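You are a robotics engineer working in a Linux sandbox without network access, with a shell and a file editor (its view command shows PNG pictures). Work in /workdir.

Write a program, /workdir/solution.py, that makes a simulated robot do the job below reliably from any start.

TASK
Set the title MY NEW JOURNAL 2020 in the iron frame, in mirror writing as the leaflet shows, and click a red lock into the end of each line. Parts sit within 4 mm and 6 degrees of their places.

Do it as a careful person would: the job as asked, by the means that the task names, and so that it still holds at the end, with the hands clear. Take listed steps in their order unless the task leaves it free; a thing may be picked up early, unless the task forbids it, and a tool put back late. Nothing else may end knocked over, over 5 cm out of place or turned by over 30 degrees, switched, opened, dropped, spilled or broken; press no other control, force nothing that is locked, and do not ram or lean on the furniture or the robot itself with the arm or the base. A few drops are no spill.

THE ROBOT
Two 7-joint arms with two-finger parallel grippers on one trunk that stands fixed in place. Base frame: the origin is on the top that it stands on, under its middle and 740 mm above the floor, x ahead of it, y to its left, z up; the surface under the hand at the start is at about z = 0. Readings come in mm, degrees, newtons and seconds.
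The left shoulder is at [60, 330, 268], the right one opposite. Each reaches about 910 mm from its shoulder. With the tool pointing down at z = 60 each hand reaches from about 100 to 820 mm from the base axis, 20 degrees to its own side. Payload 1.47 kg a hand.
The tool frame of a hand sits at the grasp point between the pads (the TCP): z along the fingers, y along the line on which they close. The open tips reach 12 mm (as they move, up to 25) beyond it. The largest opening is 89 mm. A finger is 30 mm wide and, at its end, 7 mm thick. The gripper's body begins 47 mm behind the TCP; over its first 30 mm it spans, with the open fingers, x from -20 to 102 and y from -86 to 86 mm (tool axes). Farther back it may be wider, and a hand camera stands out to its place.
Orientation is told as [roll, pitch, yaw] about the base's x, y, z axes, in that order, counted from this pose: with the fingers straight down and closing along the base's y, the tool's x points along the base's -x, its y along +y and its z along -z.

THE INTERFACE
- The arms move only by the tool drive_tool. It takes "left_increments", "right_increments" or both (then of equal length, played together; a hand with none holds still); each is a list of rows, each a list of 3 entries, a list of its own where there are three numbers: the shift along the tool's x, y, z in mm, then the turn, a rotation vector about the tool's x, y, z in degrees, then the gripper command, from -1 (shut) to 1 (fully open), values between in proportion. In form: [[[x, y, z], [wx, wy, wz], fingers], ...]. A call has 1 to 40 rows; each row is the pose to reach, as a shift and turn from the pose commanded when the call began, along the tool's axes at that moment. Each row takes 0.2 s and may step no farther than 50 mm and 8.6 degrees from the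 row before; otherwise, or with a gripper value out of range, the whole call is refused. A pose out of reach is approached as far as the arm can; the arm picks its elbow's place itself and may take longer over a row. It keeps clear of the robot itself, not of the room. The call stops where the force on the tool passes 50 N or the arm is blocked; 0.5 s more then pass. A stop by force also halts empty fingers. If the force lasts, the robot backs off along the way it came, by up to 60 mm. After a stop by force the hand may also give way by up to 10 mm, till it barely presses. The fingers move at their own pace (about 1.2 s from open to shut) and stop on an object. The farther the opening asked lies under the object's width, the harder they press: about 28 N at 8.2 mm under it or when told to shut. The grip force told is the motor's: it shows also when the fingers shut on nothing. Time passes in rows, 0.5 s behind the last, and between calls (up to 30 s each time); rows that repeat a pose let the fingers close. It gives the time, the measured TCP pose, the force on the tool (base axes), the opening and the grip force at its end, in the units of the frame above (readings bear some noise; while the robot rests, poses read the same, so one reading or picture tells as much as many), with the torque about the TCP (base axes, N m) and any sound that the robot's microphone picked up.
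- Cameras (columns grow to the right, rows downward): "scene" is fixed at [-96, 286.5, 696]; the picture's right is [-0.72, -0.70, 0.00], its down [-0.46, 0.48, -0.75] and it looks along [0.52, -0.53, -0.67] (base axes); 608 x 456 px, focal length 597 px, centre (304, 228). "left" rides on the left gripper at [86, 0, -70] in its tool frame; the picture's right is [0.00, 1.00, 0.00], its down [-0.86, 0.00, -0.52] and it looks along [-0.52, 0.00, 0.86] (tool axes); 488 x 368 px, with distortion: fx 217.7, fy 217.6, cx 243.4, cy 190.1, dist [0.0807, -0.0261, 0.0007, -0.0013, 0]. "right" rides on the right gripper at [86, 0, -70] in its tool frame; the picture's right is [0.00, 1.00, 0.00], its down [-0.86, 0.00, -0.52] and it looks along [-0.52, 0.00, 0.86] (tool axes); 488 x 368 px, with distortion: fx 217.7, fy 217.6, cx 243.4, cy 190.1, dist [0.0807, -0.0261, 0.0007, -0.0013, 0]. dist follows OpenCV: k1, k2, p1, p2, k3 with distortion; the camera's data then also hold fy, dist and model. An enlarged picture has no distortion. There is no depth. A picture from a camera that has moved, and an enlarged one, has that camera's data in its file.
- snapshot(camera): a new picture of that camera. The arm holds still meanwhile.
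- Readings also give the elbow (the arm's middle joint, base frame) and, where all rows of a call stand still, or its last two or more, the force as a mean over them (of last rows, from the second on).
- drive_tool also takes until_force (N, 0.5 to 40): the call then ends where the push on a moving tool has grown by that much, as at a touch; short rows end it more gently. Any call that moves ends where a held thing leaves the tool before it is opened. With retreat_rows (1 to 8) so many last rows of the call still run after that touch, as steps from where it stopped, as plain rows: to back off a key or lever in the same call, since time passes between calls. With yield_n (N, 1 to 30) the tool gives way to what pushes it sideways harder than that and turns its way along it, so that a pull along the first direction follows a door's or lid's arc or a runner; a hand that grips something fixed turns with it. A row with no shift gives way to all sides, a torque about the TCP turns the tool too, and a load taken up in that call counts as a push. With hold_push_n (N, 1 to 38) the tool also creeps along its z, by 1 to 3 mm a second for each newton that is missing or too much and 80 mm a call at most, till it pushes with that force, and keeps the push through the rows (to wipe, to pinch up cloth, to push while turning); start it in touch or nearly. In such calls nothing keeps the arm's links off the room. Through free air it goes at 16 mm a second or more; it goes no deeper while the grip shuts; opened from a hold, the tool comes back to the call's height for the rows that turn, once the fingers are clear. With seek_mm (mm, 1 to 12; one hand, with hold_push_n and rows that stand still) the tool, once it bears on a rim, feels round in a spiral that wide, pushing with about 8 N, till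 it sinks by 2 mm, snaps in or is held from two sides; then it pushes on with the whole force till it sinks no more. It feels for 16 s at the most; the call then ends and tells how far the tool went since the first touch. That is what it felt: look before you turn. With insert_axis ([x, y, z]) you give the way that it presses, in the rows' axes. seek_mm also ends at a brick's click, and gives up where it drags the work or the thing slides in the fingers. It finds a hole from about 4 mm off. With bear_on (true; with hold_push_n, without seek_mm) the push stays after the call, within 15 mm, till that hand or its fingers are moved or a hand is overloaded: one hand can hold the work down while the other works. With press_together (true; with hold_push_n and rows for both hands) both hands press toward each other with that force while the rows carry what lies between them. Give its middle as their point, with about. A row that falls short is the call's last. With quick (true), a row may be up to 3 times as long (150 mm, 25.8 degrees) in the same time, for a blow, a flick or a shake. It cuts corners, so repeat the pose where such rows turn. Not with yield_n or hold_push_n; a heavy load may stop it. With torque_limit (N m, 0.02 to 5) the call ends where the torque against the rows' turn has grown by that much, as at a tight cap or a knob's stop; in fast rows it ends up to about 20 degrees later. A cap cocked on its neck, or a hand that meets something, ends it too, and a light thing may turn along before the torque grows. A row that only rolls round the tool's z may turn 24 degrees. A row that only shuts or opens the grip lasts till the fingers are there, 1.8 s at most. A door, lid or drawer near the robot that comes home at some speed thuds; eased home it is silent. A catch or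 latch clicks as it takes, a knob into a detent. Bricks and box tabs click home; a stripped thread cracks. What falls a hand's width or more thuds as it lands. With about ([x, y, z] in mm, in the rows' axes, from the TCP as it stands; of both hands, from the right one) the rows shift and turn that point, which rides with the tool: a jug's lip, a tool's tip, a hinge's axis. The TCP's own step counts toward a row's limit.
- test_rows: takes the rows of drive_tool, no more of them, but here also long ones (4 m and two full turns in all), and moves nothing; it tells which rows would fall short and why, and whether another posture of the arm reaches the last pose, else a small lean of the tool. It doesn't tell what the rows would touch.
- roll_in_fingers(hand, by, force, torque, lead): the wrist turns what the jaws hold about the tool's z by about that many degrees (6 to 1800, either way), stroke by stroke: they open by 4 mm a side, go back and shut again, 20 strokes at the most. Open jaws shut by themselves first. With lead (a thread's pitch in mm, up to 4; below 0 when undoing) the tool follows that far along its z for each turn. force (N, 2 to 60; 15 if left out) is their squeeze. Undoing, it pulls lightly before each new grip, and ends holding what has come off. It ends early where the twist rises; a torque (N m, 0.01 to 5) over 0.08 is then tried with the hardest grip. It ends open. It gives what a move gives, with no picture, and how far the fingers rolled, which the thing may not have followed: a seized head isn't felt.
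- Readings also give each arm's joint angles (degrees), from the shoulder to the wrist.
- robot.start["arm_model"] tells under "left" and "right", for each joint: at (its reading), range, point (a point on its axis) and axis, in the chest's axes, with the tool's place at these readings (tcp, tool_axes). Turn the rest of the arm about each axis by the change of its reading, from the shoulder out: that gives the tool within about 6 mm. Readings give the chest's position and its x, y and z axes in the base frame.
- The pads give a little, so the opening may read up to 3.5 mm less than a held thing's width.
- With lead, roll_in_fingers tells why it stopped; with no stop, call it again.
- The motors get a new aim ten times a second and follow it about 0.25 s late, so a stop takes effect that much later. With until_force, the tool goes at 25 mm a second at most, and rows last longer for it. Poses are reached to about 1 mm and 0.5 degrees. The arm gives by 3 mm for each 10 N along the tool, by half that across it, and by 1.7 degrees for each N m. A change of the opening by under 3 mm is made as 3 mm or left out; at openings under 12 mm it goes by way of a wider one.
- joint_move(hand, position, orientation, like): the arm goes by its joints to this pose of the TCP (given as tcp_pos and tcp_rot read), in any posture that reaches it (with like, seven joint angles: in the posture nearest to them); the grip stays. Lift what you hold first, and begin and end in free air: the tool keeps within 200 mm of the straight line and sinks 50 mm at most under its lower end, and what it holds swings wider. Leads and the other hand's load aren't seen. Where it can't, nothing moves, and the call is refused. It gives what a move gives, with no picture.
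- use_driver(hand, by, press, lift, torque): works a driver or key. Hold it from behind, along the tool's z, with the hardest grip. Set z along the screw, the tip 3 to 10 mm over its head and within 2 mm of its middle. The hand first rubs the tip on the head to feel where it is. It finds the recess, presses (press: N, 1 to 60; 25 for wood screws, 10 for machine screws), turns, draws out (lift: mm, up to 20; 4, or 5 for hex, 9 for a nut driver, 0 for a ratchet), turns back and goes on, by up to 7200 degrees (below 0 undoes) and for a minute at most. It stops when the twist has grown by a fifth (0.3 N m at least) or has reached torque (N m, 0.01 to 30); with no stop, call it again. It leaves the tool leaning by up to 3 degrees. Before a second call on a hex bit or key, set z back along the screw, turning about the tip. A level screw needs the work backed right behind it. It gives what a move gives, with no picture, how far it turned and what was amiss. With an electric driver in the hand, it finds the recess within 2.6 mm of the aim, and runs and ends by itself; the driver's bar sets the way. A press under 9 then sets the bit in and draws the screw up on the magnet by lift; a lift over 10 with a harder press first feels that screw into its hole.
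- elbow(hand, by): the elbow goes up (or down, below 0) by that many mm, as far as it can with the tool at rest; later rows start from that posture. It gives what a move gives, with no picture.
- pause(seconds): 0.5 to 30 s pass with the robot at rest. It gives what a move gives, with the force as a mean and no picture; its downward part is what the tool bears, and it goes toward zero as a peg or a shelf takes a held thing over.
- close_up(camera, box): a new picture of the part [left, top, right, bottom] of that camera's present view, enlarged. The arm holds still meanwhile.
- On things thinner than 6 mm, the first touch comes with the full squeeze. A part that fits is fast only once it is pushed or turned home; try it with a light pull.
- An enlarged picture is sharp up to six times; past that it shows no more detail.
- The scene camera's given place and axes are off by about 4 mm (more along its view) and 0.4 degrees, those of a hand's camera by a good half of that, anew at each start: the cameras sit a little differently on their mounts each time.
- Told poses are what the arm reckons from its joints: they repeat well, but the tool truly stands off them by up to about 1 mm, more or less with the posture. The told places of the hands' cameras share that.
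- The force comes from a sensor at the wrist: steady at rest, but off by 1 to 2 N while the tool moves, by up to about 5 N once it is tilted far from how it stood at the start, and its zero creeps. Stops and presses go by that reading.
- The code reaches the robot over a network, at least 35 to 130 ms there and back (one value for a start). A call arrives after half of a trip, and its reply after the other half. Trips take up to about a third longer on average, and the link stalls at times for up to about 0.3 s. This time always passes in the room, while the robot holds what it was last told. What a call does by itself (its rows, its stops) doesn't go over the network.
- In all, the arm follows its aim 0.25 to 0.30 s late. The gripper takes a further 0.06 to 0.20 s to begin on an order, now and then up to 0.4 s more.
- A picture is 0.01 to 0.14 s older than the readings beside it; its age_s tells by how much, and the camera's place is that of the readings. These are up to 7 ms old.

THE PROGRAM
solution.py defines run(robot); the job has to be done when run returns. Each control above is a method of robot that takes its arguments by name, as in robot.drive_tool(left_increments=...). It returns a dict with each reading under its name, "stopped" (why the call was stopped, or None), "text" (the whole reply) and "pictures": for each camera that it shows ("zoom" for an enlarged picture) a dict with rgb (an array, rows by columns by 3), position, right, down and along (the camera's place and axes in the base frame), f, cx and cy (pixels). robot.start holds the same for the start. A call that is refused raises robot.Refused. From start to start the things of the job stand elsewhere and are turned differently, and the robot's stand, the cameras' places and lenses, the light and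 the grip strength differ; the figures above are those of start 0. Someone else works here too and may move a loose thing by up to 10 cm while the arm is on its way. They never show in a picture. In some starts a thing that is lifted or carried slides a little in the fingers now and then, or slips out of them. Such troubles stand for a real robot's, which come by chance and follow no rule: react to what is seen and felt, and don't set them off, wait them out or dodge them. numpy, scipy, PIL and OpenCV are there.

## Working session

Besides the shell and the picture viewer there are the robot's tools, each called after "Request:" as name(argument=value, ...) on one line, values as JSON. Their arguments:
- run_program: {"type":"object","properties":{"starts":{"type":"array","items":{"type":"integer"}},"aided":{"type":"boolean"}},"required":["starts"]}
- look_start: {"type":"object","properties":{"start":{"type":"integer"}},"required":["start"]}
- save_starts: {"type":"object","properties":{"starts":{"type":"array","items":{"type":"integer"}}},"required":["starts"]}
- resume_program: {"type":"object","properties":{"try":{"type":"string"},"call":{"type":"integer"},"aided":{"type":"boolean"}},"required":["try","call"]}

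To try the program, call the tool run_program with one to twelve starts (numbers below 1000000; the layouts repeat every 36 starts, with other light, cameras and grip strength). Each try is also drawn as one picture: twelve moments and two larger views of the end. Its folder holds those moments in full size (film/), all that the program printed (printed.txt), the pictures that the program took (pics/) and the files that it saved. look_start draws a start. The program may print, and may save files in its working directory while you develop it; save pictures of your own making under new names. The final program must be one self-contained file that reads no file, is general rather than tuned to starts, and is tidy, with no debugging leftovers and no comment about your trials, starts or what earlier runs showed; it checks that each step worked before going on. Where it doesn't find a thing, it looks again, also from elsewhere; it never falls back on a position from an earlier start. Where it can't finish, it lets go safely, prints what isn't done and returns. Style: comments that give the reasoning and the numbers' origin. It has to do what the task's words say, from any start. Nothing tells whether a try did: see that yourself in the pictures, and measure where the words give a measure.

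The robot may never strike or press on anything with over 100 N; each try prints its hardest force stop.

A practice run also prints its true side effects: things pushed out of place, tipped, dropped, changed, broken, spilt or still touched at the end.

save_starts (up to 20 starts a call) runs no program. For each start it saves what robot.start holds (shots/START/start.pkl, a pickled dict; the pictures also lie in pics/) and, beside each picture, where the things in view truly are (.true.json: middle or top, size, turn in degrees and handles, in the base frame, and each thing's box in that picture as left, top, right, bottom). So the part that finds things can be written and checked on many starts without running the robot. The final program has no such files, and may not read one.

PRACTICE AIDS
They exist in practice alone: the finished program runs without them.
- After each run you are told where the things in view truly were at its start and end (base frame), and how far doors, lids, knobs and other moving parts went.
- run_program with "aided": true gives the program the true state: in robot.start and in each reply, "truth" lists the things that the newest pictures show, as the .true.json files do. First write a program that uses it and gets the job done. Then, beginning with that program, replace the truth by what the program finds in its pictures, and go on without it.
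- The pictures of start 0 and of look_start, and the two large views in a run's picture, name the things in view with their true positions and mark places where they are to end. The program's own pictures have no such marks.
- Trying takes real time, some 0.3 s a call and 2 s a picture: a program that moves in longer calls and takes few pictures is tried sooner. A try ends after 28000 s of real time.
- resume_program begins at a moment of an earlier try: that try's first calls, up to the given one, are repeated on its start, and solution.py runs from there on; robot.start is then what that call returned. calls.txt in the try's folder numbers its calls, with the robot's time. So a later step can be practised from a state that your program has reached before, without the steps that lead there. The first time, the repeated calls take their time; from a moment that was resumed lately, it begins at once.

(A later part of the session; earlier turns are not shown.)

Request:
run_program(starts=[50,51,52,46,53,39,74,49])

```text
start 50: the program ran to its end; ended at 1148 s after 768 calls; force stops 0; side effects: none; picture: runs/024_start50/film.png
truly, at the start (base frame, mm): iron type frame middle [325.0, -120.0, 9.0], turned -90.0 degrees; letter m block middle [175.0, -193.0, 12.0], turned 150.0 degrees; letter y block middle [438.0, -49.0, 12.0], turned -122.0 degrees; letter n block middle [433.0, 83.0, 12.0], turned -133.0 degrees; letter e block middle [232.0, 70.0, 12.0], turned 172.0 degrees; letter w block middle [163.0, -115.0, 12.0], turned -132.0 degrees; letter j block middle [189.0, 1.0, 12.0], turned 98.0 degrees; letter o block middle [344.0, 121.0, 12.0], turned -45.0 degrees; letter u block middle [421.0, -401.0, 12.0], turned -90.0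 degrees; letter r block middle [416.0, 185.0, 12.0], turned -158.0 degrees; letter n block middle [283.0, 30.0, 12.0], turned -170.0 degrees; letter a block middle [335.0, -337.0, 12.0], turned 71.0 degrees; letter l block middle [89.0, -83.0, 12.0], turned 88.0 degrees; figure two block middle [192.0, -262.0, 12.0], turned 71.0 degrees; figure nought block middle [355.0, -254.0, 12.0], turned 131.0 degrees; figure two block middle [103.0, -30.0, 12.0], turned -112.0 degrees
truly, at the end (base frame, mm): iron type frame middle [325.0, -120.0, 9.0], turned -90.0 degrees; letter y block middle [372.0, -162.0, 20.0], turned -90.0 degrees; letter n block middle [325.0, -106.0, 20.0], turned 90.0 degrees; letter e block middle [372.0, -101.0, 20.0], turned -90.0 degrees; letter w block middle [372.0, -77.0, 20.0], turned -90.0 degrees; letter o block middle [325.0, -171.0, 20.0], turned 90.0 degrees; letter u block middle [325.0, -150.0, 20.0], turned -90.0 degrees; letter r block middle [325.0, -129.0, 20.0], turned -90.0 degrees; letter n block middle [372.0, -121.0, 20.0], turned 90.0 degrees; letter a block middle [325.0, -84.0, 20.0], turned -90.0 degrees; letter l block middle [327.0, -51.0, 23.0], turned -90.0 degrees; figure two block middle [278.0, -166.0, 20.0], turned -90.0 degrees; figure nought block middle [278.0, -142.0, 20.0], turned -90.0 degrees; figure two block middle [278.0, -118.0, 20.0], turned -90.0 degrees; figure nought block middle [278.0, -92.0, 20.0], turned 90.0 degrees; red line lock middle [335.0, 36.0, 10.0], turned 90.0 degrees
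TROUBLE # 620 nothing stopped it along the channel
TROUBLE # 626 it met something above the channel
TROUBLE # 647 it met something above the channel
TROUBLE # 653 it met something above the channel
TROUBLE # 674 it met something above the channel
TROUBLE # 680 it met something above the channel
TROUBLE # 701 it met something above the channel
TROUBLE # 707 it met something above the channel
TROUBLE # 728 it met something above the channel
TROUBLE # 734 it met something above the channel
TROUBLE # 755 it met something above the channel
TROUBLE # 761 it met something above the channel
Stopped: it met something above the channel. Not set: # #
calls 768 real 931 s cpu 61

start 51: the program ran to its end; ended at 1071 s after 680 calls; force stops 0; side effects: none; picture: runs/024_start51/film.png
truly, at the start (base frame, mm): iron type frame middle [319.0, -318.0, 9.0], turned -90.0 degrees; letter m block middle [361.0, -130.0, 12.0], turned -7.0 degrees; letter y block middle [77.0, -229.0, 12.0], turned 87.0 degrees; letter e block middle [445.0, -119.0, 12.0], turned 174.0 degrees; letter w block middle [435.0, -301.0, 12.0], turned 147.0 degrees; letter j block middle [435.0, -418.0, 12.0], turned -92.0 degrees; letter o block middle [197.0, -150.0, 12.0], turned -94.0 degrees; letter r block middle [253.0, -167.0, 12.0], turned -141.0 degrees; letter n block middle [185.0, -22.0, 12.0], turned -49.0 degrees; letter a block middle [255.0, -571.0, 12.0], turned 101.0 degrees; figure nought block middle [333.0, -477.0, 12.0], turned -41.0 degrees; figure two block middle [189.0, -218.0, 12.0], turned 65.0 degrees; figure nought block middle [439.0, -626.0, 12.0], turned 168.0 degrees; red line lock middle [315.0, -166.0, 10.0], turned 38.0 degrees; red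 line lock middle [247.0, -29.0, 10.0], turned -12.0 degrees; figure one block middle [429.0, -165.0, 12.0], turned -100.0 degrees
truly, at the end (base frame, mm): iron type frame middle [319.0, -318.0, 9.0], turned -90.0 degrees; letter m block middle [366.0, -382.0, 20.0], turned -90.0 degrees; letter y block middle [366.0, -360.0, 20.0], turned -90.0 degrees; star block middle [366.0, -339.0, 20.0], turned -90.0 degrees; letter n block middle [319.0, -307.0, 20.0], turned -90.0 degrees; letter e block middle [366.0, -299.0, 20.0], turned -90.0 degrees; letter w block middle [365.0, -275.0, 20.0], turned -90.0 degrees; letter j block middle [319.0, -388.0, 20.0], turned -90.0 degrees; letter o block middle [319.0, -369.0, 20.0], turned -90.0 degrees; letter u block middle [319.0, -348.0, 20.0], turned -90.0 degrees; letter r block middle [319.0, -327.0, 20.0], turned -90.0 degrees; letter n block middle [366.0, -318.0, 20.0], turned 90.0 degrees; letter a block middle [319.0, -286.0, 20.0], turned -90.0 degrees; letter l block middle [319.0, -267.0, 20.0], turned -90.0 degrees; figure two block middle [272.0, -364.0, 20.0], turned -90.0 degrees; figure nought block middle [272.0, -340.0, 20.0], turned -90.0 degrees
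TROUBLE L 404 it has slid in the fingers
calls 680 real 845 s cpu 58

start 52: the program ran to its end; ended at 1127 s after 738 calls; force stops 0; side effects: none; picture: runs/024_start52/film.png
truly, at the start (base frame, mm): iron type frame middle [382.0, -263.0, 9.0], turned -93.0 degrees; letter m block middle [67.0, -71.0, 12.0], turned 55.0 degrees; letter y block middle [500.0, -532.0, 12.0], turned -148.0 degrees; star block middle [393.0, -394.0, 12.0], turned 63.0 degrees; letter n block middle [494.0, -46.0, 12.0], turned -79.0 degrees; letter e block middle [495.0, -162.0, 12.0], turned -19.0 degrees; letter w block middle [312.0, -442.0, 12.0], turned 40.0 degrees; letter j block middle [551.0, 3.0, 12.0], turned 5.0 degrees; letter o block middle [182.0, -87.0, 12.0], turned 170.0 degrees; letter u block middle [313.0, -524.0, 12.0], turned -148.0 degrees; letter r block middle [202.0, -200.0, 12.0], turned -114.0 degrees; letter n block middle [395.0, -110.0, 12.0], turned 163.0 degrees; letter a block middle [413.0, -550.0, 12.0], turned -12.0 degrees; letter l block middle [167.0, -424.0, 12.0], turned -42.0 degrees; figure two block middle [219.0, -443.0, 12.0], turned -53.0 degrees; figure nought block middle [423.0, -451.0, 12.0], turned 105.0 degrees
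truly, at the end (base frame, mm): iron type frame middle [382.0, -263.0, 9.0], turned -93.0 degrees; letter m block middle [425.0, -330.0, 20.0], turned -93.0 degrees; letter y block middle [427.0, -308.0, 20.0], turned -93.0 degrees; star block middle [428.0, -287.0, 20.0], turned -93.0 degrees; letter n block middle [383.0, -252.0, 20.0], turned 87.0 degrees; letter e block middle [430.0, -247.0, 20.0], turned -93.0 degrees; letter w block middle [432.0, -223.0, 20.0], turned -93.0 degrees; letter j block middle [378.0, -333.0, 20.0], turned -93.0 degrees; letter o block middle [379.0, -314.0, 20.0], turned -93.0 degrees; letter u block middle [380.0, -293.0, 20.0], turned -93.0 degrees; letter r block middle [381.0, -273.0, 20.0], turned -93.0 degrees; letter n block middle [429.0, -266.0, 20.0], turned 87.0 degrees; letter a block middle [384.0, -232.0, 20.0], turned -93.0 degrees; letter l block middle [385.0, -212.0, 20.0], turned -93.0 degrees; figure two block middle [332.0, -306.0, 20.0], turned -93.0 degrees; figure nought block middle [334.0, -282.0, 20.0], turned 87.0 degrees
TROUBLE W 224 something has come into the fingers' way
TROUBLE W 234 the part slipped out of the fingers
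TROUBLE 0 589 it has been moved
calls 738 real 894 s cpu 70

start 46: the program ran to its end; ended at 1135 s after 752 calls; force stops 0; side effects: none; picture: runs/024_start46/film.png
truly, at the start (base frame, mm): iron type frame middle [375.0, -270.0, 9.0], turned -90.0 degrees; letter m block middle [233.0, -211.0, 12.0], turned -3.0 degrees; letter y block middle [143.0, -453.0, 12.0], turned -66.0 degrees; star block middle [346.0, -505.0, 12.0], turned -37.0 degrees; letter n block middle [419.0, 11.0, 12.0], turned -161.0 degrees; letter e block middle [128.0, 17.0, 12.0], turned -108.0 degrees; letter w block middle [328.0, -430.0, 12.0], turned -125.0 degrees; letter j block middle [189.0, -141.0, 12.0], turned -129.0 degrees; letter o block middle [235.0, -17.0, 12.0], turned 115.0 degrees; letter u block middle [438.0, -428.0, 12.0], turned 54.0 degrees; letter r block middle [456.0, -53.0, 12.0], turned -131.0 degrees; letter n block middle [195.0, -290.0, 12.0], turned -69.0 degrees; letter a block middle [241.0, -567.0, 12.0], turned 82.0 degrees; letter l block middle [127.0, -203.0, 12.0], turned 129.0 degrees; figure two block middle [236.0, -437.0, 12.0], turned -35.0 degrees; figure nought block middle [492.0, -285.0, 12.0], turned 149.0 degrees
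truly, at the end (base frame, mm): iron type frame middle [375.0, -270.0, 9.0], turned -90.0 degrees; letter m block middle [422.0, -334.0, 20.0], turned -90.0 degrees; letter y block middle [422.0, -312.0, 20.0], turned -90.0 degrees; star block middle [422.0, -291.0, 20.0], turned 90.0 degrees; letter n block middle [422.0, -271.0, 20.0], turned 90.0 degrees; letter e block middle [422.0, -251.0, 20.0], turned -90.0 degrees; letter w block middle [422.0, -227.0, 20.0], turned -90.0 degrees; letter j block middle [375.0, -340.0, 20.0], turned -90.0 degrees; letter o block middle [375.0, -321.0, 20.0], turned -90.0 degrees; letter u block middle [375.0, -300.0, 20.0], turned -90.0 degrees; letter r block middle [375.0, -280.0, 20.0], turned -90.0 degrees; letter n block middle [375.0, -259.0, 20.0], turned 90.0 degrees; letter a block middle [375.0, -239.0, 20.0], turned -90.0 degrees; letter l block middle [375.0, -219.0, 20.0], turned -90.0 degrees; figure two block middle [328.0, -316.0, 20.0], turned -90.0 degrees; figure nought block middle [328.0, -292.0, 20.0], turned 90.0 degrees
TROUBLE 2 493 the part slipped out of the fingers
TROUBLE 0 592 the part slipped out of the fingers
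calls 752 real 908 s cpu 73

start 53: the program ran to its end; ended at 1044 s after 672 calls; force stops 0; side effects: none; picture: runs/024_start53/film.png
truly, at the start (base frame, mm): iron type frame middle [368.0, -411.0, 9.0], turned -92.0 degrees; letter m block middle [252.0, -450.0, 12.0], turned 174.0 degrees; letter y block middle [174.0, -547.0, 12.0], turned -135.0 degrees; star block middle [493.0, -401.0, 12.0], turned -58.0 degrees; letter n block middle [235.0, -174.0, 12.0], turned 71.0 degrees; letter e block middle [399.0, -87.0, 12.0], turned 32.0 degrees; letter w block middle [144.0, -483.0, 12.0], turned 171.0 degrees; letter j block middle [153.0, -249.0, 12.0], turned 15.0 degrees; letter o block middle [333.0, -264.0, 12.0], turned -131.0 degrees; letter u block middle [491.0, -513.0, 12.0], turned -177.0 degrees; letter r block middle [216.0, -230.0, 12.0], turned -132.0 degrees; letter n block middle [231.0, -283.0, 12.0], turned -23.0 degrees; letter a block middle [452.0, -565.0, 12.0], turned -4.0 degrees; letter l block middle [113.0, -624.0, 12.0], turned 81.0 degrees; figure two block middle [377.0, -562.0, 12.0], turned 14.0 degrees; figure nought block middle [291.0, -690.0, 12.0], turned -50.0 degrees
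truly, at the end (base frame, mm): iron type frame middle [368.0, -411.0, 9.0], turned -92.0 degrees; letter m block middle [413.0, -476.0, 20.0], turned -92.0 degrees; letter y block middle [413.0, -455.0, 20.0], turned -92.0 degrees; star block middle [414.0, -434.0, 20.0], turned -92.0 degrees; letter n block middle [414.0, -413.0, 20.0], turned 88.0 degrees; letter e block middle [415.0, -394.0, 20.0], turned -92.0 degrees; letter w block middle [416.0, -370.0, 20.0], turned -92.0 degrees; letter j block middle [365.0, -481.0, 20.0], turned -92.0 degrees; letter o block middle [366.0, -462.0, 20.0], turned 88.0 degrees; letter u block middle [367.0, -441.0, 20.0], turned -92.0 degrees; letter r block middle [367.0, -421.0, 20.0], turned -92.0 degrees; letter n block middle [368.0, -400.0, 20.0], turned 88.0 degrees; letter a block middle [368.0, -380.0, 20.0], turned -92.0 degrees; letter l block middle [369.0, -360.0, 20.0], turned -92.0 degrees; figure two block middle [319.0, -456.0, 20.0], turned -92.0 degrees; figure nought block middle [321.0, -383.0, 20.0], turned 88.0 degrees
TROUBLE O 260 it has slid in the fingers
TROUBLE N 357 the fingers closed to 0 mm, not on it
TROUBLE N 362 it is no longer where it was seen
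calls 672 real 831 s cpu 53

start 39: the program ran to its end; ended at 1049 s after 686 calls; force stops 0; side effects: none; picture: runs/024_start39/film.png
truly, at the start (base frame, mm): iron type frame middle [375.0, -170.0, 9.0], turned -90.0 degrees; letter m block middle [377.0, -333.0, 12.0], turned -134.0 degrees; letter y block middle [215.0, -438.0, 12.0], turned 116.0 degrees; star block middle [433.0, -465.0, 12.0], turned 49.0 degrees; letter n block middle [411.0, 38.0, 12.0], turned 13.0 degrees; letter e block middle [250.0, -4.0, 12.0], turned -171.0 degrees; letter w block middle [251.0, -136.0, 12.0], turned 76.0 degrees; letter j block middle [108.0, -154.0, 12.0], turned 154.0 degrees; letter o block middle [193.0, -188.0, 12.0], turned -15.0 degrees; letter u block middle [395.0, -417.0, 12.0], turned 137.0 degrees; letter r block middle [240.0, -73.0, 12.0], turned -124.0 degrees; letter n block middle [248.0, 79.0, 12.0], turned 178.0 degrees; letter a block middle [375.0, -478.0, 12.0], turned -122.0 degrees; letter l block middle [201.0, -131.0, 12.0], turned 49.0 degrees; figure two block middle [454.0, -309.0, 12.0], turned 68.0 degrees; figure nought block middle [452.0, -372.0, 12.0], turned 166.0 degrees
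truly, at the end (base frame, mm): iron type frame middle [375.0, -170.0, 9.0], turned -90.0 degrees; letter m block middle [422.0, -234.0, 20.0], turned -90.0 degrees; letter y block middle [422.0, -212.0, 20.0], turned -90.0 degrees; star block middle [422.0, -191.0, 20.0], turned 90.0 degrees; letter n block middle [422.0, -171.0, 20.0], turned -90.0 degrees; letter e block middle [422.0, -151.0, 20.0], turned -90.0 degrees; letter w block middle [422.0, -127.0, 20.0], turned -90.0 degrees; letter j block middle [375.0, -240.0, 20.0], turned -90.0 degrees; letter o block middle [375.0, -221.0, 20.0], turned 90.0 degrees; letter u block middle [375.0, -200.0, 20.0], turned -90.0 degrees; letter r block middle [375.0, -180.0, 20.0], turned -90.0 degrees; letter n block middle [375.0, -159.0, 20.0], turned 90.0 degrees; letter a block middle [375.0, -139.0, 20.0], turned -90.0 degrees; letter l block middle [375.0, -119.0, 20.0], turned -90.0 degrees; figure two block middle [328.0, -216.0, 20.0], turned -90.0 degrees; figure nought block middle [328.0, -192.0, 20.0], turned 90.0 degrees
TROUBLE 2 468 it has slid in the fingers
calls 686 real 876 s cpu 62

start 74: the program ran to its end; ended at 1219 s after 862 calls; force stops 0; side effects: none; picture: runs/024_start74/film.png
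truly, at the start (base frame, mm): iron type frame middle [325.0, -120.0, 9.0], turned -90.0 degrees; letter m block middle [228.0, -342.0, 12.0], turned -78.0 degrees; letter y block middle [45.0, -96.0, 12.0], turned -138.0 degrees; star block middle [267.0, -432.0, 12.0], turned -113.0 degrees; letter n block middle [440.0, -22.0, 12.0], turned -133.0 degrees; letter e block middle [328.0, 39.0, 12.0], turned -101.0 degrees; letter w block middle [490.0, -383.0, 12.0], turned 120.0 degrees; letter j block middle [198.0, -83.0, 12.0], turned -169.0 degrees; letter o block middle [237.0, 131.0, 12.0], turned -26.0 degrees; letter u block middle [264.0, -275.0, 12.0], turned -26.0 degrees; letter r block middle [438.0, -165.0, 12.0], turned 58.0 degrees; letter n block middle [432.0, 176.0, 12.0], turned -58.0 degrees; letter a block middle [434.0, -385.0, 12.0], turned 6.0 degrees; letter l block middle [332.0, -264.0, 12.0], turned -110.0 degrees; figure two block middle [208.0, -212.0, 12.0], turned 109.0 degrees; figure nought block middle [391.0, -301.0, 12.0], turned 106.0 degrees
truly, at the end (base frame, mm): iron type frame middle [325.0, -120.0, 9.0], turned -90.0 degrees; letter m block middle [372.0, -184.0, 20.0], turned -90.0 degrees; letter y block middle [372.0, -162.0, 20.0], turned -90.0 degrees; star block middle [372.0, -141.0, 20.0], turned -90.0 degrees; letter n block middle [372.0, -121.0, 20.0], turned 90.0 degrees; letter e block middle [372.0, -102.0, 20.0], turned -90.0 degrees; letter w block middle [372.0, -77.0, 20.0], turned -90.0 degrees; letter j block middle [325.0, -190.0, 20.0], turned -90.0 degrees; letter o block middle [325.0, -171.0, 20.0], turned 90.0 degrees; letter u block middle [325.0, -150.0, 20.0], turned -90.0 degrees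; letter r block middle [325.0, -130.0, 20.0], turned -90.0 degrees; letter n block middle [325.0, -109.0, 20.0], turned 90.0 degrees; letter a block middle [325.0, -89.0, 20.0], turned -90.0 degrees; letter l block middle [325.0, -69.0, 20.0], turned -90.0 degrees; figure two block middle [278.0, -118.0, 20.0], turned -90.0 degrees; figure nought block middle [278.0, -142.0, 20.0], turned 90.0 degrees
TROUBLE # 799 it has slid in the fingers
calls 862 real 1026 s cpu 91

start 49: the program ran to its end; ended at 1089 s after 711 calls; force stops 0; side effects: none; picture: runs/024_start49/film.png
truly, at the start (base frame, mm): iron type frame middle [347.0, -108.0, 9.0], turned -97.0 degrees; letter m block middle [409.0, 92.0, 12.0], turned 123.0 degrees; letter y block middle [364.0, -426.0, 12.0], turned -99.0 degrees; star block middle [64.0, -174.0, 12.0], turned -175.0 degrees; letter n block middle [198.0, 18.0, 12.0], turned 14.0 degrees; letter e block middle [319.0, 103.0, 12.0], turned 105.0 degrees; letter w block middle [327.0, -269.0, 12.0], turned -46.0 degrees; letter j block middle [150.0, -210.0, 12.0], turned 75.0 degrees; letter o block middle [235.0, 166.0, 12.0], turned 116.0 degrees; letter u block middle [206.0, -224.0, 12.0], turned -171.0 degrees; letter r block middle [124.0, -34.0, 12.0], turned 7.0 degrees; letter n block middle [290.0, 59.0, 12.0], turned 75.0 degrees; letter a block middle [196.0, -288.0, 12.0], turned 2.0 degrees; letter l block middle [390.0, -271.0, 12.0], turned -36.0 degrees; figure two block middle [278.0, -380.0, 12.0], turned -48.0 degrees; figure nought block middle [289.0, -322.0, 12.0], turned -142.0 degrees
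truly, at the end (base frame, mm): iron type frame middle [347.0, -108.0, 9.0], turned -97.0 degrees; letter m block middle [386.0, -177.0, 20.0], turned -98.0 degrees; letter y block middle [388.0, -156.0, 20.0], turned -98.0 degrees; star block middle [391.0, -135.0, 20.0], turned -98.0 degrees; letter n block middle [348.0, -97.0, 20.0], turned -97.0 degrees; letter e block middle [396.0, -96.0, 20.0], turned -98.0 degrees; letter w block middle [399.0, -71.0, 20.0], turned -98.0 degrees; letter j block middle [338.0, -177.0, 20.0], turned -97.0 degrees; letter o block middle [340.0, -158.0, 20.0], turned -97.0 degrees; letter u block middle [343.0, -138.0, 20.0], turned -97.0 degrees; letter r block middle [346.0, -117.0, 20.0], turned -97.0 degrees; letter n block middle [393.0, -115.0, 20.0], turned -98.0 degrees; letter a block middle [351.0, -77.0, 20.0], turned -97.0 degrees; letter l block middle [354.0, -57.0, 20.0], turned -97.0 degrees; figure two block middle [301.0, -99.0, 20.0], turned -97.0 degrees; figure nought block middle [298.0, -123.0, 20.0], turned 83.0 degrees
TROUBLE Y 66 it is no longer where it was seen
TROUBLE 0 471 it has slid in the fingers
TROUBLE 0 492 it has slid in the fingers
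calls 711 real 893 s cpu 61
```

```bash
cd /workdir; grep -n "#" runs/024_start50/log.txt | awk '/PART R/{f=1} f' | head -90 | cut -c1-150
```

```text
384:   # PART R
390:   # refit 0.82
413:   # held 0.73 [1.5 0.1 0.3] [-0.  1.  0.]
415:   # frame 0.98 [ 0.1  0.1 -0. ]
416:   # seen [1.2 1.4 0.6] 0.1
419:   # down 0 0 11.5
421:   # slid 0.6
425:   # floor 8.1
430:   # seated R 0.68 [-0.9  0.   0.5]
431:   # PART N
437:   # refit 0.9
445:   # held 0.65 [-1.  -0.2  1.6] [0. 2. 0.]
447:   # frame 0.97 [-0.  -0.2 -0. ]
448:   # seen [-1.9  0.7  1.8] 0.1
451:   # down 0 0 11.5
453:   # slid 0.6
457:   # floor 9.9
462:   # seated N 0.31 [-1.1 -0.   0.4]
463:   # PART A
470:   # refit 0.91
479:   # held 0.74 [-1.7  0.   0. ] [-0.  0. -0.]
481:   # frame 0.96 [-0.  -0.1  0. ]
482:   # seen [-2.3  1.1 -0.4] -0.1
485:   # down 0 0 11.5
487:   # slid 1.0
491:   # floor 7.9
496:   # seated A 0.8 [-0.4  0.3  0.8]
497:   # PART L
503:   # refit 0.92
526:   # held 0.63 [-1.5 -0.3  0.4] [-0. -0. -0.]
528:   # frame 0.97 [ 0.3 -0.1  0.2]
529:   # seen [-3.1  0.4  0.3] -0.2
533:   # down 0 0 11.5
535:   # slid 0.1
539:   # floor 8.5
544:   # seated L 0.48 [-1.2  0.3  0.2]
545:   # PART 2
552:   # refit 0.88
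568:   # refit 0.87
591:   # held 0.65 [-0.8 -0.1  1.5] [0. 1. 0.]
593:   # frame 0.86 [ 1.3 -0.1  0.5]
594:   # seen [-3.2  1.1  1. ] -0.1
598:   # down 0 0 16.7
601:   # down 0 -0.7 11.5
604:   # slid -1.0
607:   # floor 9.0
612:   # seated 2 0.38 [-1.4 -0.1  0.8]
613:   # PART 0
619:   # refit 0.85
628:   # held 0.6 [-0.1  0.1  0.6] [ 0. -1. -0.]
630:   # frame 0.95 [-0.3  0.1 -0.1]
631:   # seen [-1.   0.7  0.8] -0.0
634:   # down 0 0 11.5
636:   # slid 0.5
639:   # floor 8.6
644:   # seated 0 0.75 [-0.8 -0.3  0.5]
645:   # PART 2
658:   # held 0.63 [1.  0.  0.8] [ 0. -1.  0.]
660:   # frame 0.93 [-0.3  0.1  0.3]
661:   # seen [0.2 1.1 0.6] 0.1
664:   # down 0 0 16.4
667:   # down 0 -0.7 11.5
669:   # slid 0.2
673:   # floor 8.6
678:   # seated 2 0.76 [-1.  -0.2  0.4]
679:   # PART 0
686:   # refit 0.81
696:   # held 0.66 [-0.7 -0.1  1.1] [ 0. -2.  0.]
698:   # frame 0.87 [ 0.  -0.2 -0.3]
699:   # seen [-1.6  0.8  1.4] 0.3
702:   # down 0 0 11.5
704:   # slid 0.1
708:   # floor 9.5
713:   # seated 0 0.73 [-1.   0.5  0.4]
714:   # PART #
720:   # refit 0.91
736:   # refit 0.87
744:   # held 0.77 [-2.2 -0.1  0.2] [-0.  2.  0.]
746:   # frame 0.93 [0.6 0.1 0.5]
747:   # seen [-3.  -0.3  0.3] 0.3
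752:   # slid -0.9
758:   # down 0 0 11.5
760:   # floor 9.4
765:   # seated # 0.54 [-1.7 -0.4  0.5]
769:   # top 1.5
777:   # pressed [-6.7 -6.6 29.7] 1
779:   # PART #
786:   # refit 0.87
794:   # held 0.83 [ 1.4  0.1 -0.5] [ 0. -2. -0.]
796:   # frame 0.98 [ 0.1  0.4 -0.1]
```

View /workdir/runs/024_start50/film.png

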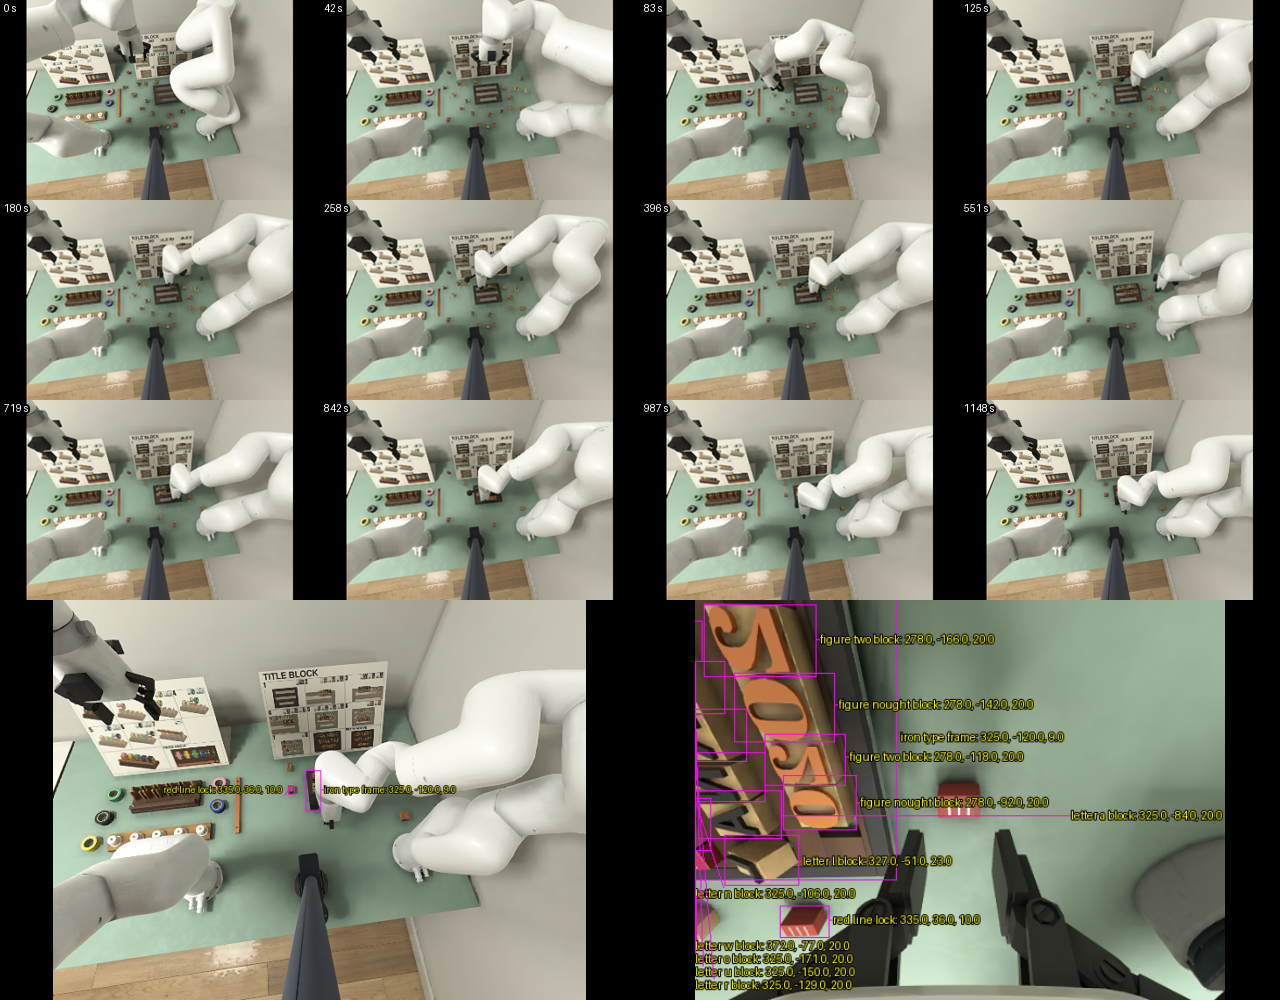

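```bash
cd /workdir; sed -n 744,815p runs/024_start50/log.txt | cut -c1-170; ls runs/024_start50/pics | awk -F_ '$1>585 && $1<630' | grep png
```

```text
   # held 0.77 [-2.2 -0.1  0.2] [-0.  2.  0.]
579 snaps
   # frame 0.93 [0.6 0.1 0.5]
   # seen [-3.  -0.3  0.3] 0.3
580 drive t890 [371.3,-40.9,80.4] [0.1,-0.2,90.3] F[0.6,-0.3,-0.4] w26.1 by[3.8,0.7,0.3] q[46,6,-4,138,1,37,132]
581 drive t893 [371.4,-41.4,55.6] [0.1,-0.2,90.3] F[0.6,-0.1,-0.3] w26.1 by[0.1,-0.0,24.5] q[46,9,-4,138,1,33,132]
582 drive t896 [371.2,-47.0,55.9] [0.0,-0.3,90.3] F[0.8,2.0,-0.4] w26.1 by[12.4,-0.0,-0.0] q[46,8,-4,139,1,32,131] STOP touch
583 drive t898 [371.3,-47.4,56.2] [0.0,-0.4,90.3] F[0.3,2.7,-0.4] w26.1 by[6.3,-0.0,-0.0] q[46,8,-4,139,2,32,131] STOP touch
   # slid -0.9
584 drive t899 [371.3,-47.0,56.1] [0.0,-0.3,90.3] F[0.4,1.7,-0.4] w26.1 by[-0.8,0.0,0.0] q[46,8,-4,139,1,32,131]
585 drive t900 [371.3,-46.8,55.9] [0.1,-0.2,90.3] F[0.5,1.2,-0.3] w26.1 by[-0.8,0.0,0.0] q[46,8,-4,139,1,32,131]
586 drive t901 [371.7,-45.9,55.5] [0.1,-0.1,90.3] F[0.4,-0.1,-0.3] w26.1 by[-0.8,0.0,0.0] q[46,9,-4,139,1,32,131]
587 drive t902 [371.7,-44.6,55.6] [0.1,-0.2,90.3] F[0.4,0.0,-0.2] w26.1 by[-0.9,0.0,0.0] q[46,9,-4,139,1,32,131]
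588 drive t905 [371.8,-44.5,47.1] [0.0,-0.2,90.3] F[1.0,0.3,-0.3] w26.1 by[0.0,-0.0,8.0] q[46,10,-4,139,1,31,131]
   # down 0 0 11.5
589 drive t907 [372.0,-44.3,45.6] [0.0,-0.2,90.3] F[0.5,0.0,-0.1] w26.1 by[0.0,-0.0,9.5] q[46,10,-4,139,2,31,131] STOP touch
   # floor 9.4
590 drive t909 [372.0,-44.3,45.5] [0.0,-0.2,90.1] F[0.4,-0.1,-0.2] w31.9 by[-0.0,-0.0,-0.0] q[46,10,-4,139,2,31,131]
591 drive t910 [372.2,-44.0,69.4] [0.1,-0.1,90.1] F[0.6,-0.2,-0.5] w31.9 by[-0.1,0.0,-24.5] q[46,7,-4,138,1,35,132]
592 pause t912 [372.2,-43.9,69.5] [0.0,-0.2,90.1] F[0.5,-0.2,-0.5] w31.9
593 close
   # seated # 0.54 [-1.7 -0.4  0.5]
594 drive t913 [372.2,-44.0,69.5] [0.1,-0.2,90.1] F[0.5,-0.3,-0.5] w0.0 by[-0.0,-0.0,-0.0] q[46,7,-4,138,1,35,132]
595 drive t914 [372.5,-41.2,59.0] [0.1,-0.1,90.1] F[0.6,0.0,0.2] w0.0 by[-3.2,-0.2,10.8] q[46,9,-3,138,1,33,132]
596 drive t918 [372.6,-41.2,52.8] [0.1,-0.1,90.1] F[0.3,0.3,0.7] w0.0 by[-0.0,-0.0,12.0] q[46,10,-3,138,1,32,132] STOP touch
   # top 1.5
597 pause t919 [372.7,-41.2,52.8] [0.0,-0.2,90.1] F[0.6,0.3,0.4] w0.0
598 drive t920 [372.6,-40.8,52.7] [0.0,-0.1,90.1] F[-0.2,-0.7,4.6] w0.0 by[-0.0,-0.0,2.5] q[46,10,-3,138,1,32,132]
599 drive t921 [372.8,-40.7,52.6] [-0.1,-0.1,90.1] F[-0.6,-1.5,10.4] w0.0 by[0.1,0.1,2.5] q[46,10,-3,138,1,32,132]
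600 drive t923 [373.4,-40.6,52.3] [-0.1,0.0,90.0] F[-2.0,-2.6,14.8] w0.0 by[0.2,0.1,2.5] q[46,10,-3,138,1,32,132]
601 drive t924 [373.4,-40.5,52.2] [-0.1,0.2,89.9] F[-4.9,-4.8,22.1] w0.0 by[0.3,0.3,2.5] q[46,10,-3,138,1,32,132]
602 drive t925 [373.3,-40.5,52.1] [-0.2,0.1,89.9] F[-4.4,-4.6,25.2] w0.0 by[0.5,0.6,2.5] q[46,10,-3,138,1,32,132]
603 drive t926 [372.9,-40.7,51.2] [-0.2,0.2,90.0] F[-6.1,-6.3,30.1] w0.0 by[0.5,0.5,2.5] q[46,10,-3,138,1,32,132] HEARD snap
   # pressed [-6.7 -6.6 29.7] 1
604 drive t928 [370.8,-42.9,70.2] [0.0,-0.2,90.1] F[0.7,0.5,-0.1] w0.0 by[-0.0,0.0,-32.2] q[46,7,-3,138,1,35,132]
   # PART #
605 drive t930 [370.9,-42.7,69.8] [0.1,-0.2,90.1] F[0.7,-0.1,-0.1] w38.9 by[-0.0,0.0,-0.0] q[46,7,-3,138,1,35,132]
606 joint t933 [480.2,76.9,224.7] [0.4,0.2,-155.8] F[0.6,0.2,0.0] w38.9 q[45,22,-1,88,0,70,20] dq[0,0,0,0,0,0,0]
607 joint t936 [545.2,160.0,80.1] [-0.1,-0.2,-42.2] F[0.5,-0.2,0.0] w38.9 q[45,55,0,59,0,66,-93] dq[-1,0,2,0,-2,0,1]
608 test_ every row is in reach
609 pause t937 [545.2,160.0,80.4] [-0.1,-0.2,-42.3] F[0.5,-0.2,0.1] w38.9
610 close
   # refit 0.87
611 drive t938 [545.8,158.7,68.4] [-0.1,-0.2,-42.3] F[0.6,0.0,0.2] w38.9 by[-1.3,-0.8,12.0] q[44,55,2,60,-2,65,-92]
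612 drive t942 [545.8,158.7,36.4] [-0.1,-0.2,-42.3] F[0.6,0.2,0.2] w38.9 by[0.0,-0.0,32.0] q[44,58,2,61,-2,62,-91]
613 drive t944 [545.8,158.7,36.5] [-0.1,-0.2,-42.3] F[0.6,0.2,0.1] w26.1 by[0.0,0.0,0.0] q[44,58,2,61,-2,62,-91]
614 drive t945 [545.7,159.0,80.2] [-0.1,-0.2,-42.3] F[0.7,0.0,-0.5] w26.1 by[-0.0,0.0,-44.0] q[44,55,2,59,-2,66,-91]
615 joint t947 [326.0,-34.7,80.7] [-0.1,0.0,-89.9] F[0.6,0.2,-0.2] w26.1 q[48,1,0,143,0,36,-42] dq[2,0,-2,0,0,0,0]
616 pause t948 [325.9,-34.7,79.6] [-0.1,0.0,-89.8] F[0.6,0.2,-0.3] w26.1
617 close
   # held 0.83 [ 1.4  0.1 -0.5] [ 0. -2. -0.]
618 snaps
   # frame 0.98 [ 0.1  0.4 -0.1]
   # seen [ 0.4  0.8 -1.2] 0.0
619 drive t952 [325.6,-34.4,56.3] [-0.1,0.0,-89.8] F[0.7,0.0,-0.4] w26.1 by[0.6,-0.6,24.2] q[50,5,-2,144,0,32,-42]
620 drive t956 [325.5,-45.0,56.6] [0.0,0.2,-89.8] F[0.4,2.8,-0.4] w26.1 by[-12.4,-0.0,0.0] q[49,4,-2,146,1,31,-44]
   # TROUBLE # nothing stopped it along the channel
621 drive t957 [324.9,-46.9,80.5] [-0.1,0.1,-89.8] F[0.6,1.5,-0.6] w26.1 by[-0.0,-0.0,-24.2] q[49,0,-2,145,0,35,-44]
622 joint t958 [325.9,-34.5,80.2] [-0.1,0.0,-89.8] F[0.7,0.1,0.0] w26.1 q[48,1,0,143,0,36,-42] dq[2,0,-2,0,0,0,0]
623 pause t959 [325.8,-34.5,80.2] [-0.1,0.0,-89.8] F[0.7,0.1,-0.1] w26.1
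624 close
   # held 0.84 [ 1.3  0.1 -0.2] [ 0. -2.  0.]
625 snaps
   # frame 0.96 [-0.1  0.3 -0.2]
   # seen [ 0.2  0.8 -0.5] 0.1
626 drive t961 [326.0,-34.5,74.3] [-0.1,0.0,-89.8] F[0.3,-0.3,0.8] w26.1 by[0.7,-0.6,24.3] q[50,2,-2,143,0,35,-42] STOP touch
   # TROUBLE # it met something above the channel
627 drive t962 [326.0,-34.6,80.6] [-0.1,0.0,-89.8] F[0.6,0.1,-0.2] w26.1 by[-0.0,-0.0,-6.2] q[50,1,-2,143,0,36,-42]
628 joint t964 [335.0,43.8,81.1] [-0.1,0.0,-89.8] F[0.5,-0.2,0.1] w26.1 q[54,12,0,129,0,39,-36] dq[-2,0,2,0,0,0,0]
629 test_ every row is in reach
630 drive t970 [335.1,45.0,39.8] [-0.1,0.0,-89.8] F[0.6,0.0,-0.3] w26.1 by[-0.0,0.0,41.0] q[52,18,2,130,-1,33,-36]
631 drive t972 [335.3,44.7,36.5] [-0.1,0.0,-89.8] F[0.6,0.1,0.6] w26.1 by[-0.0,0.0,5.0] q[52,18,2,130,-1,33,-36] STOP touch
591_zoom.png
592_right.png
603_zoom.png
608_zoom.png
623_zoom.png
```

```bash
cd /workdir; cat dev/pic.py | head -20; python3 dev/pic.py 024_start50 593 617 618 624 625 645
```

```text
import sys; sys.path.insert(0,'/workdir/dev')
from common import *
# pic.py run n n n [run n n ...] : the pictures at or before these calls of the log
ims=[]
for a in sys.argv[1:]:
    if not a.isdigit(): P=picfiles('/workdir/runs/'+a); continue
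    n=max(k for k in P if k<=int(a)); im=cv2.imread(P[n]); cv2.putText(im,str(n),(4,16),0,.55,(0,255,255),1); ims.append(im)
mont(ims,'/workdir/v/a.png',min(4,len(ims)),1)
```

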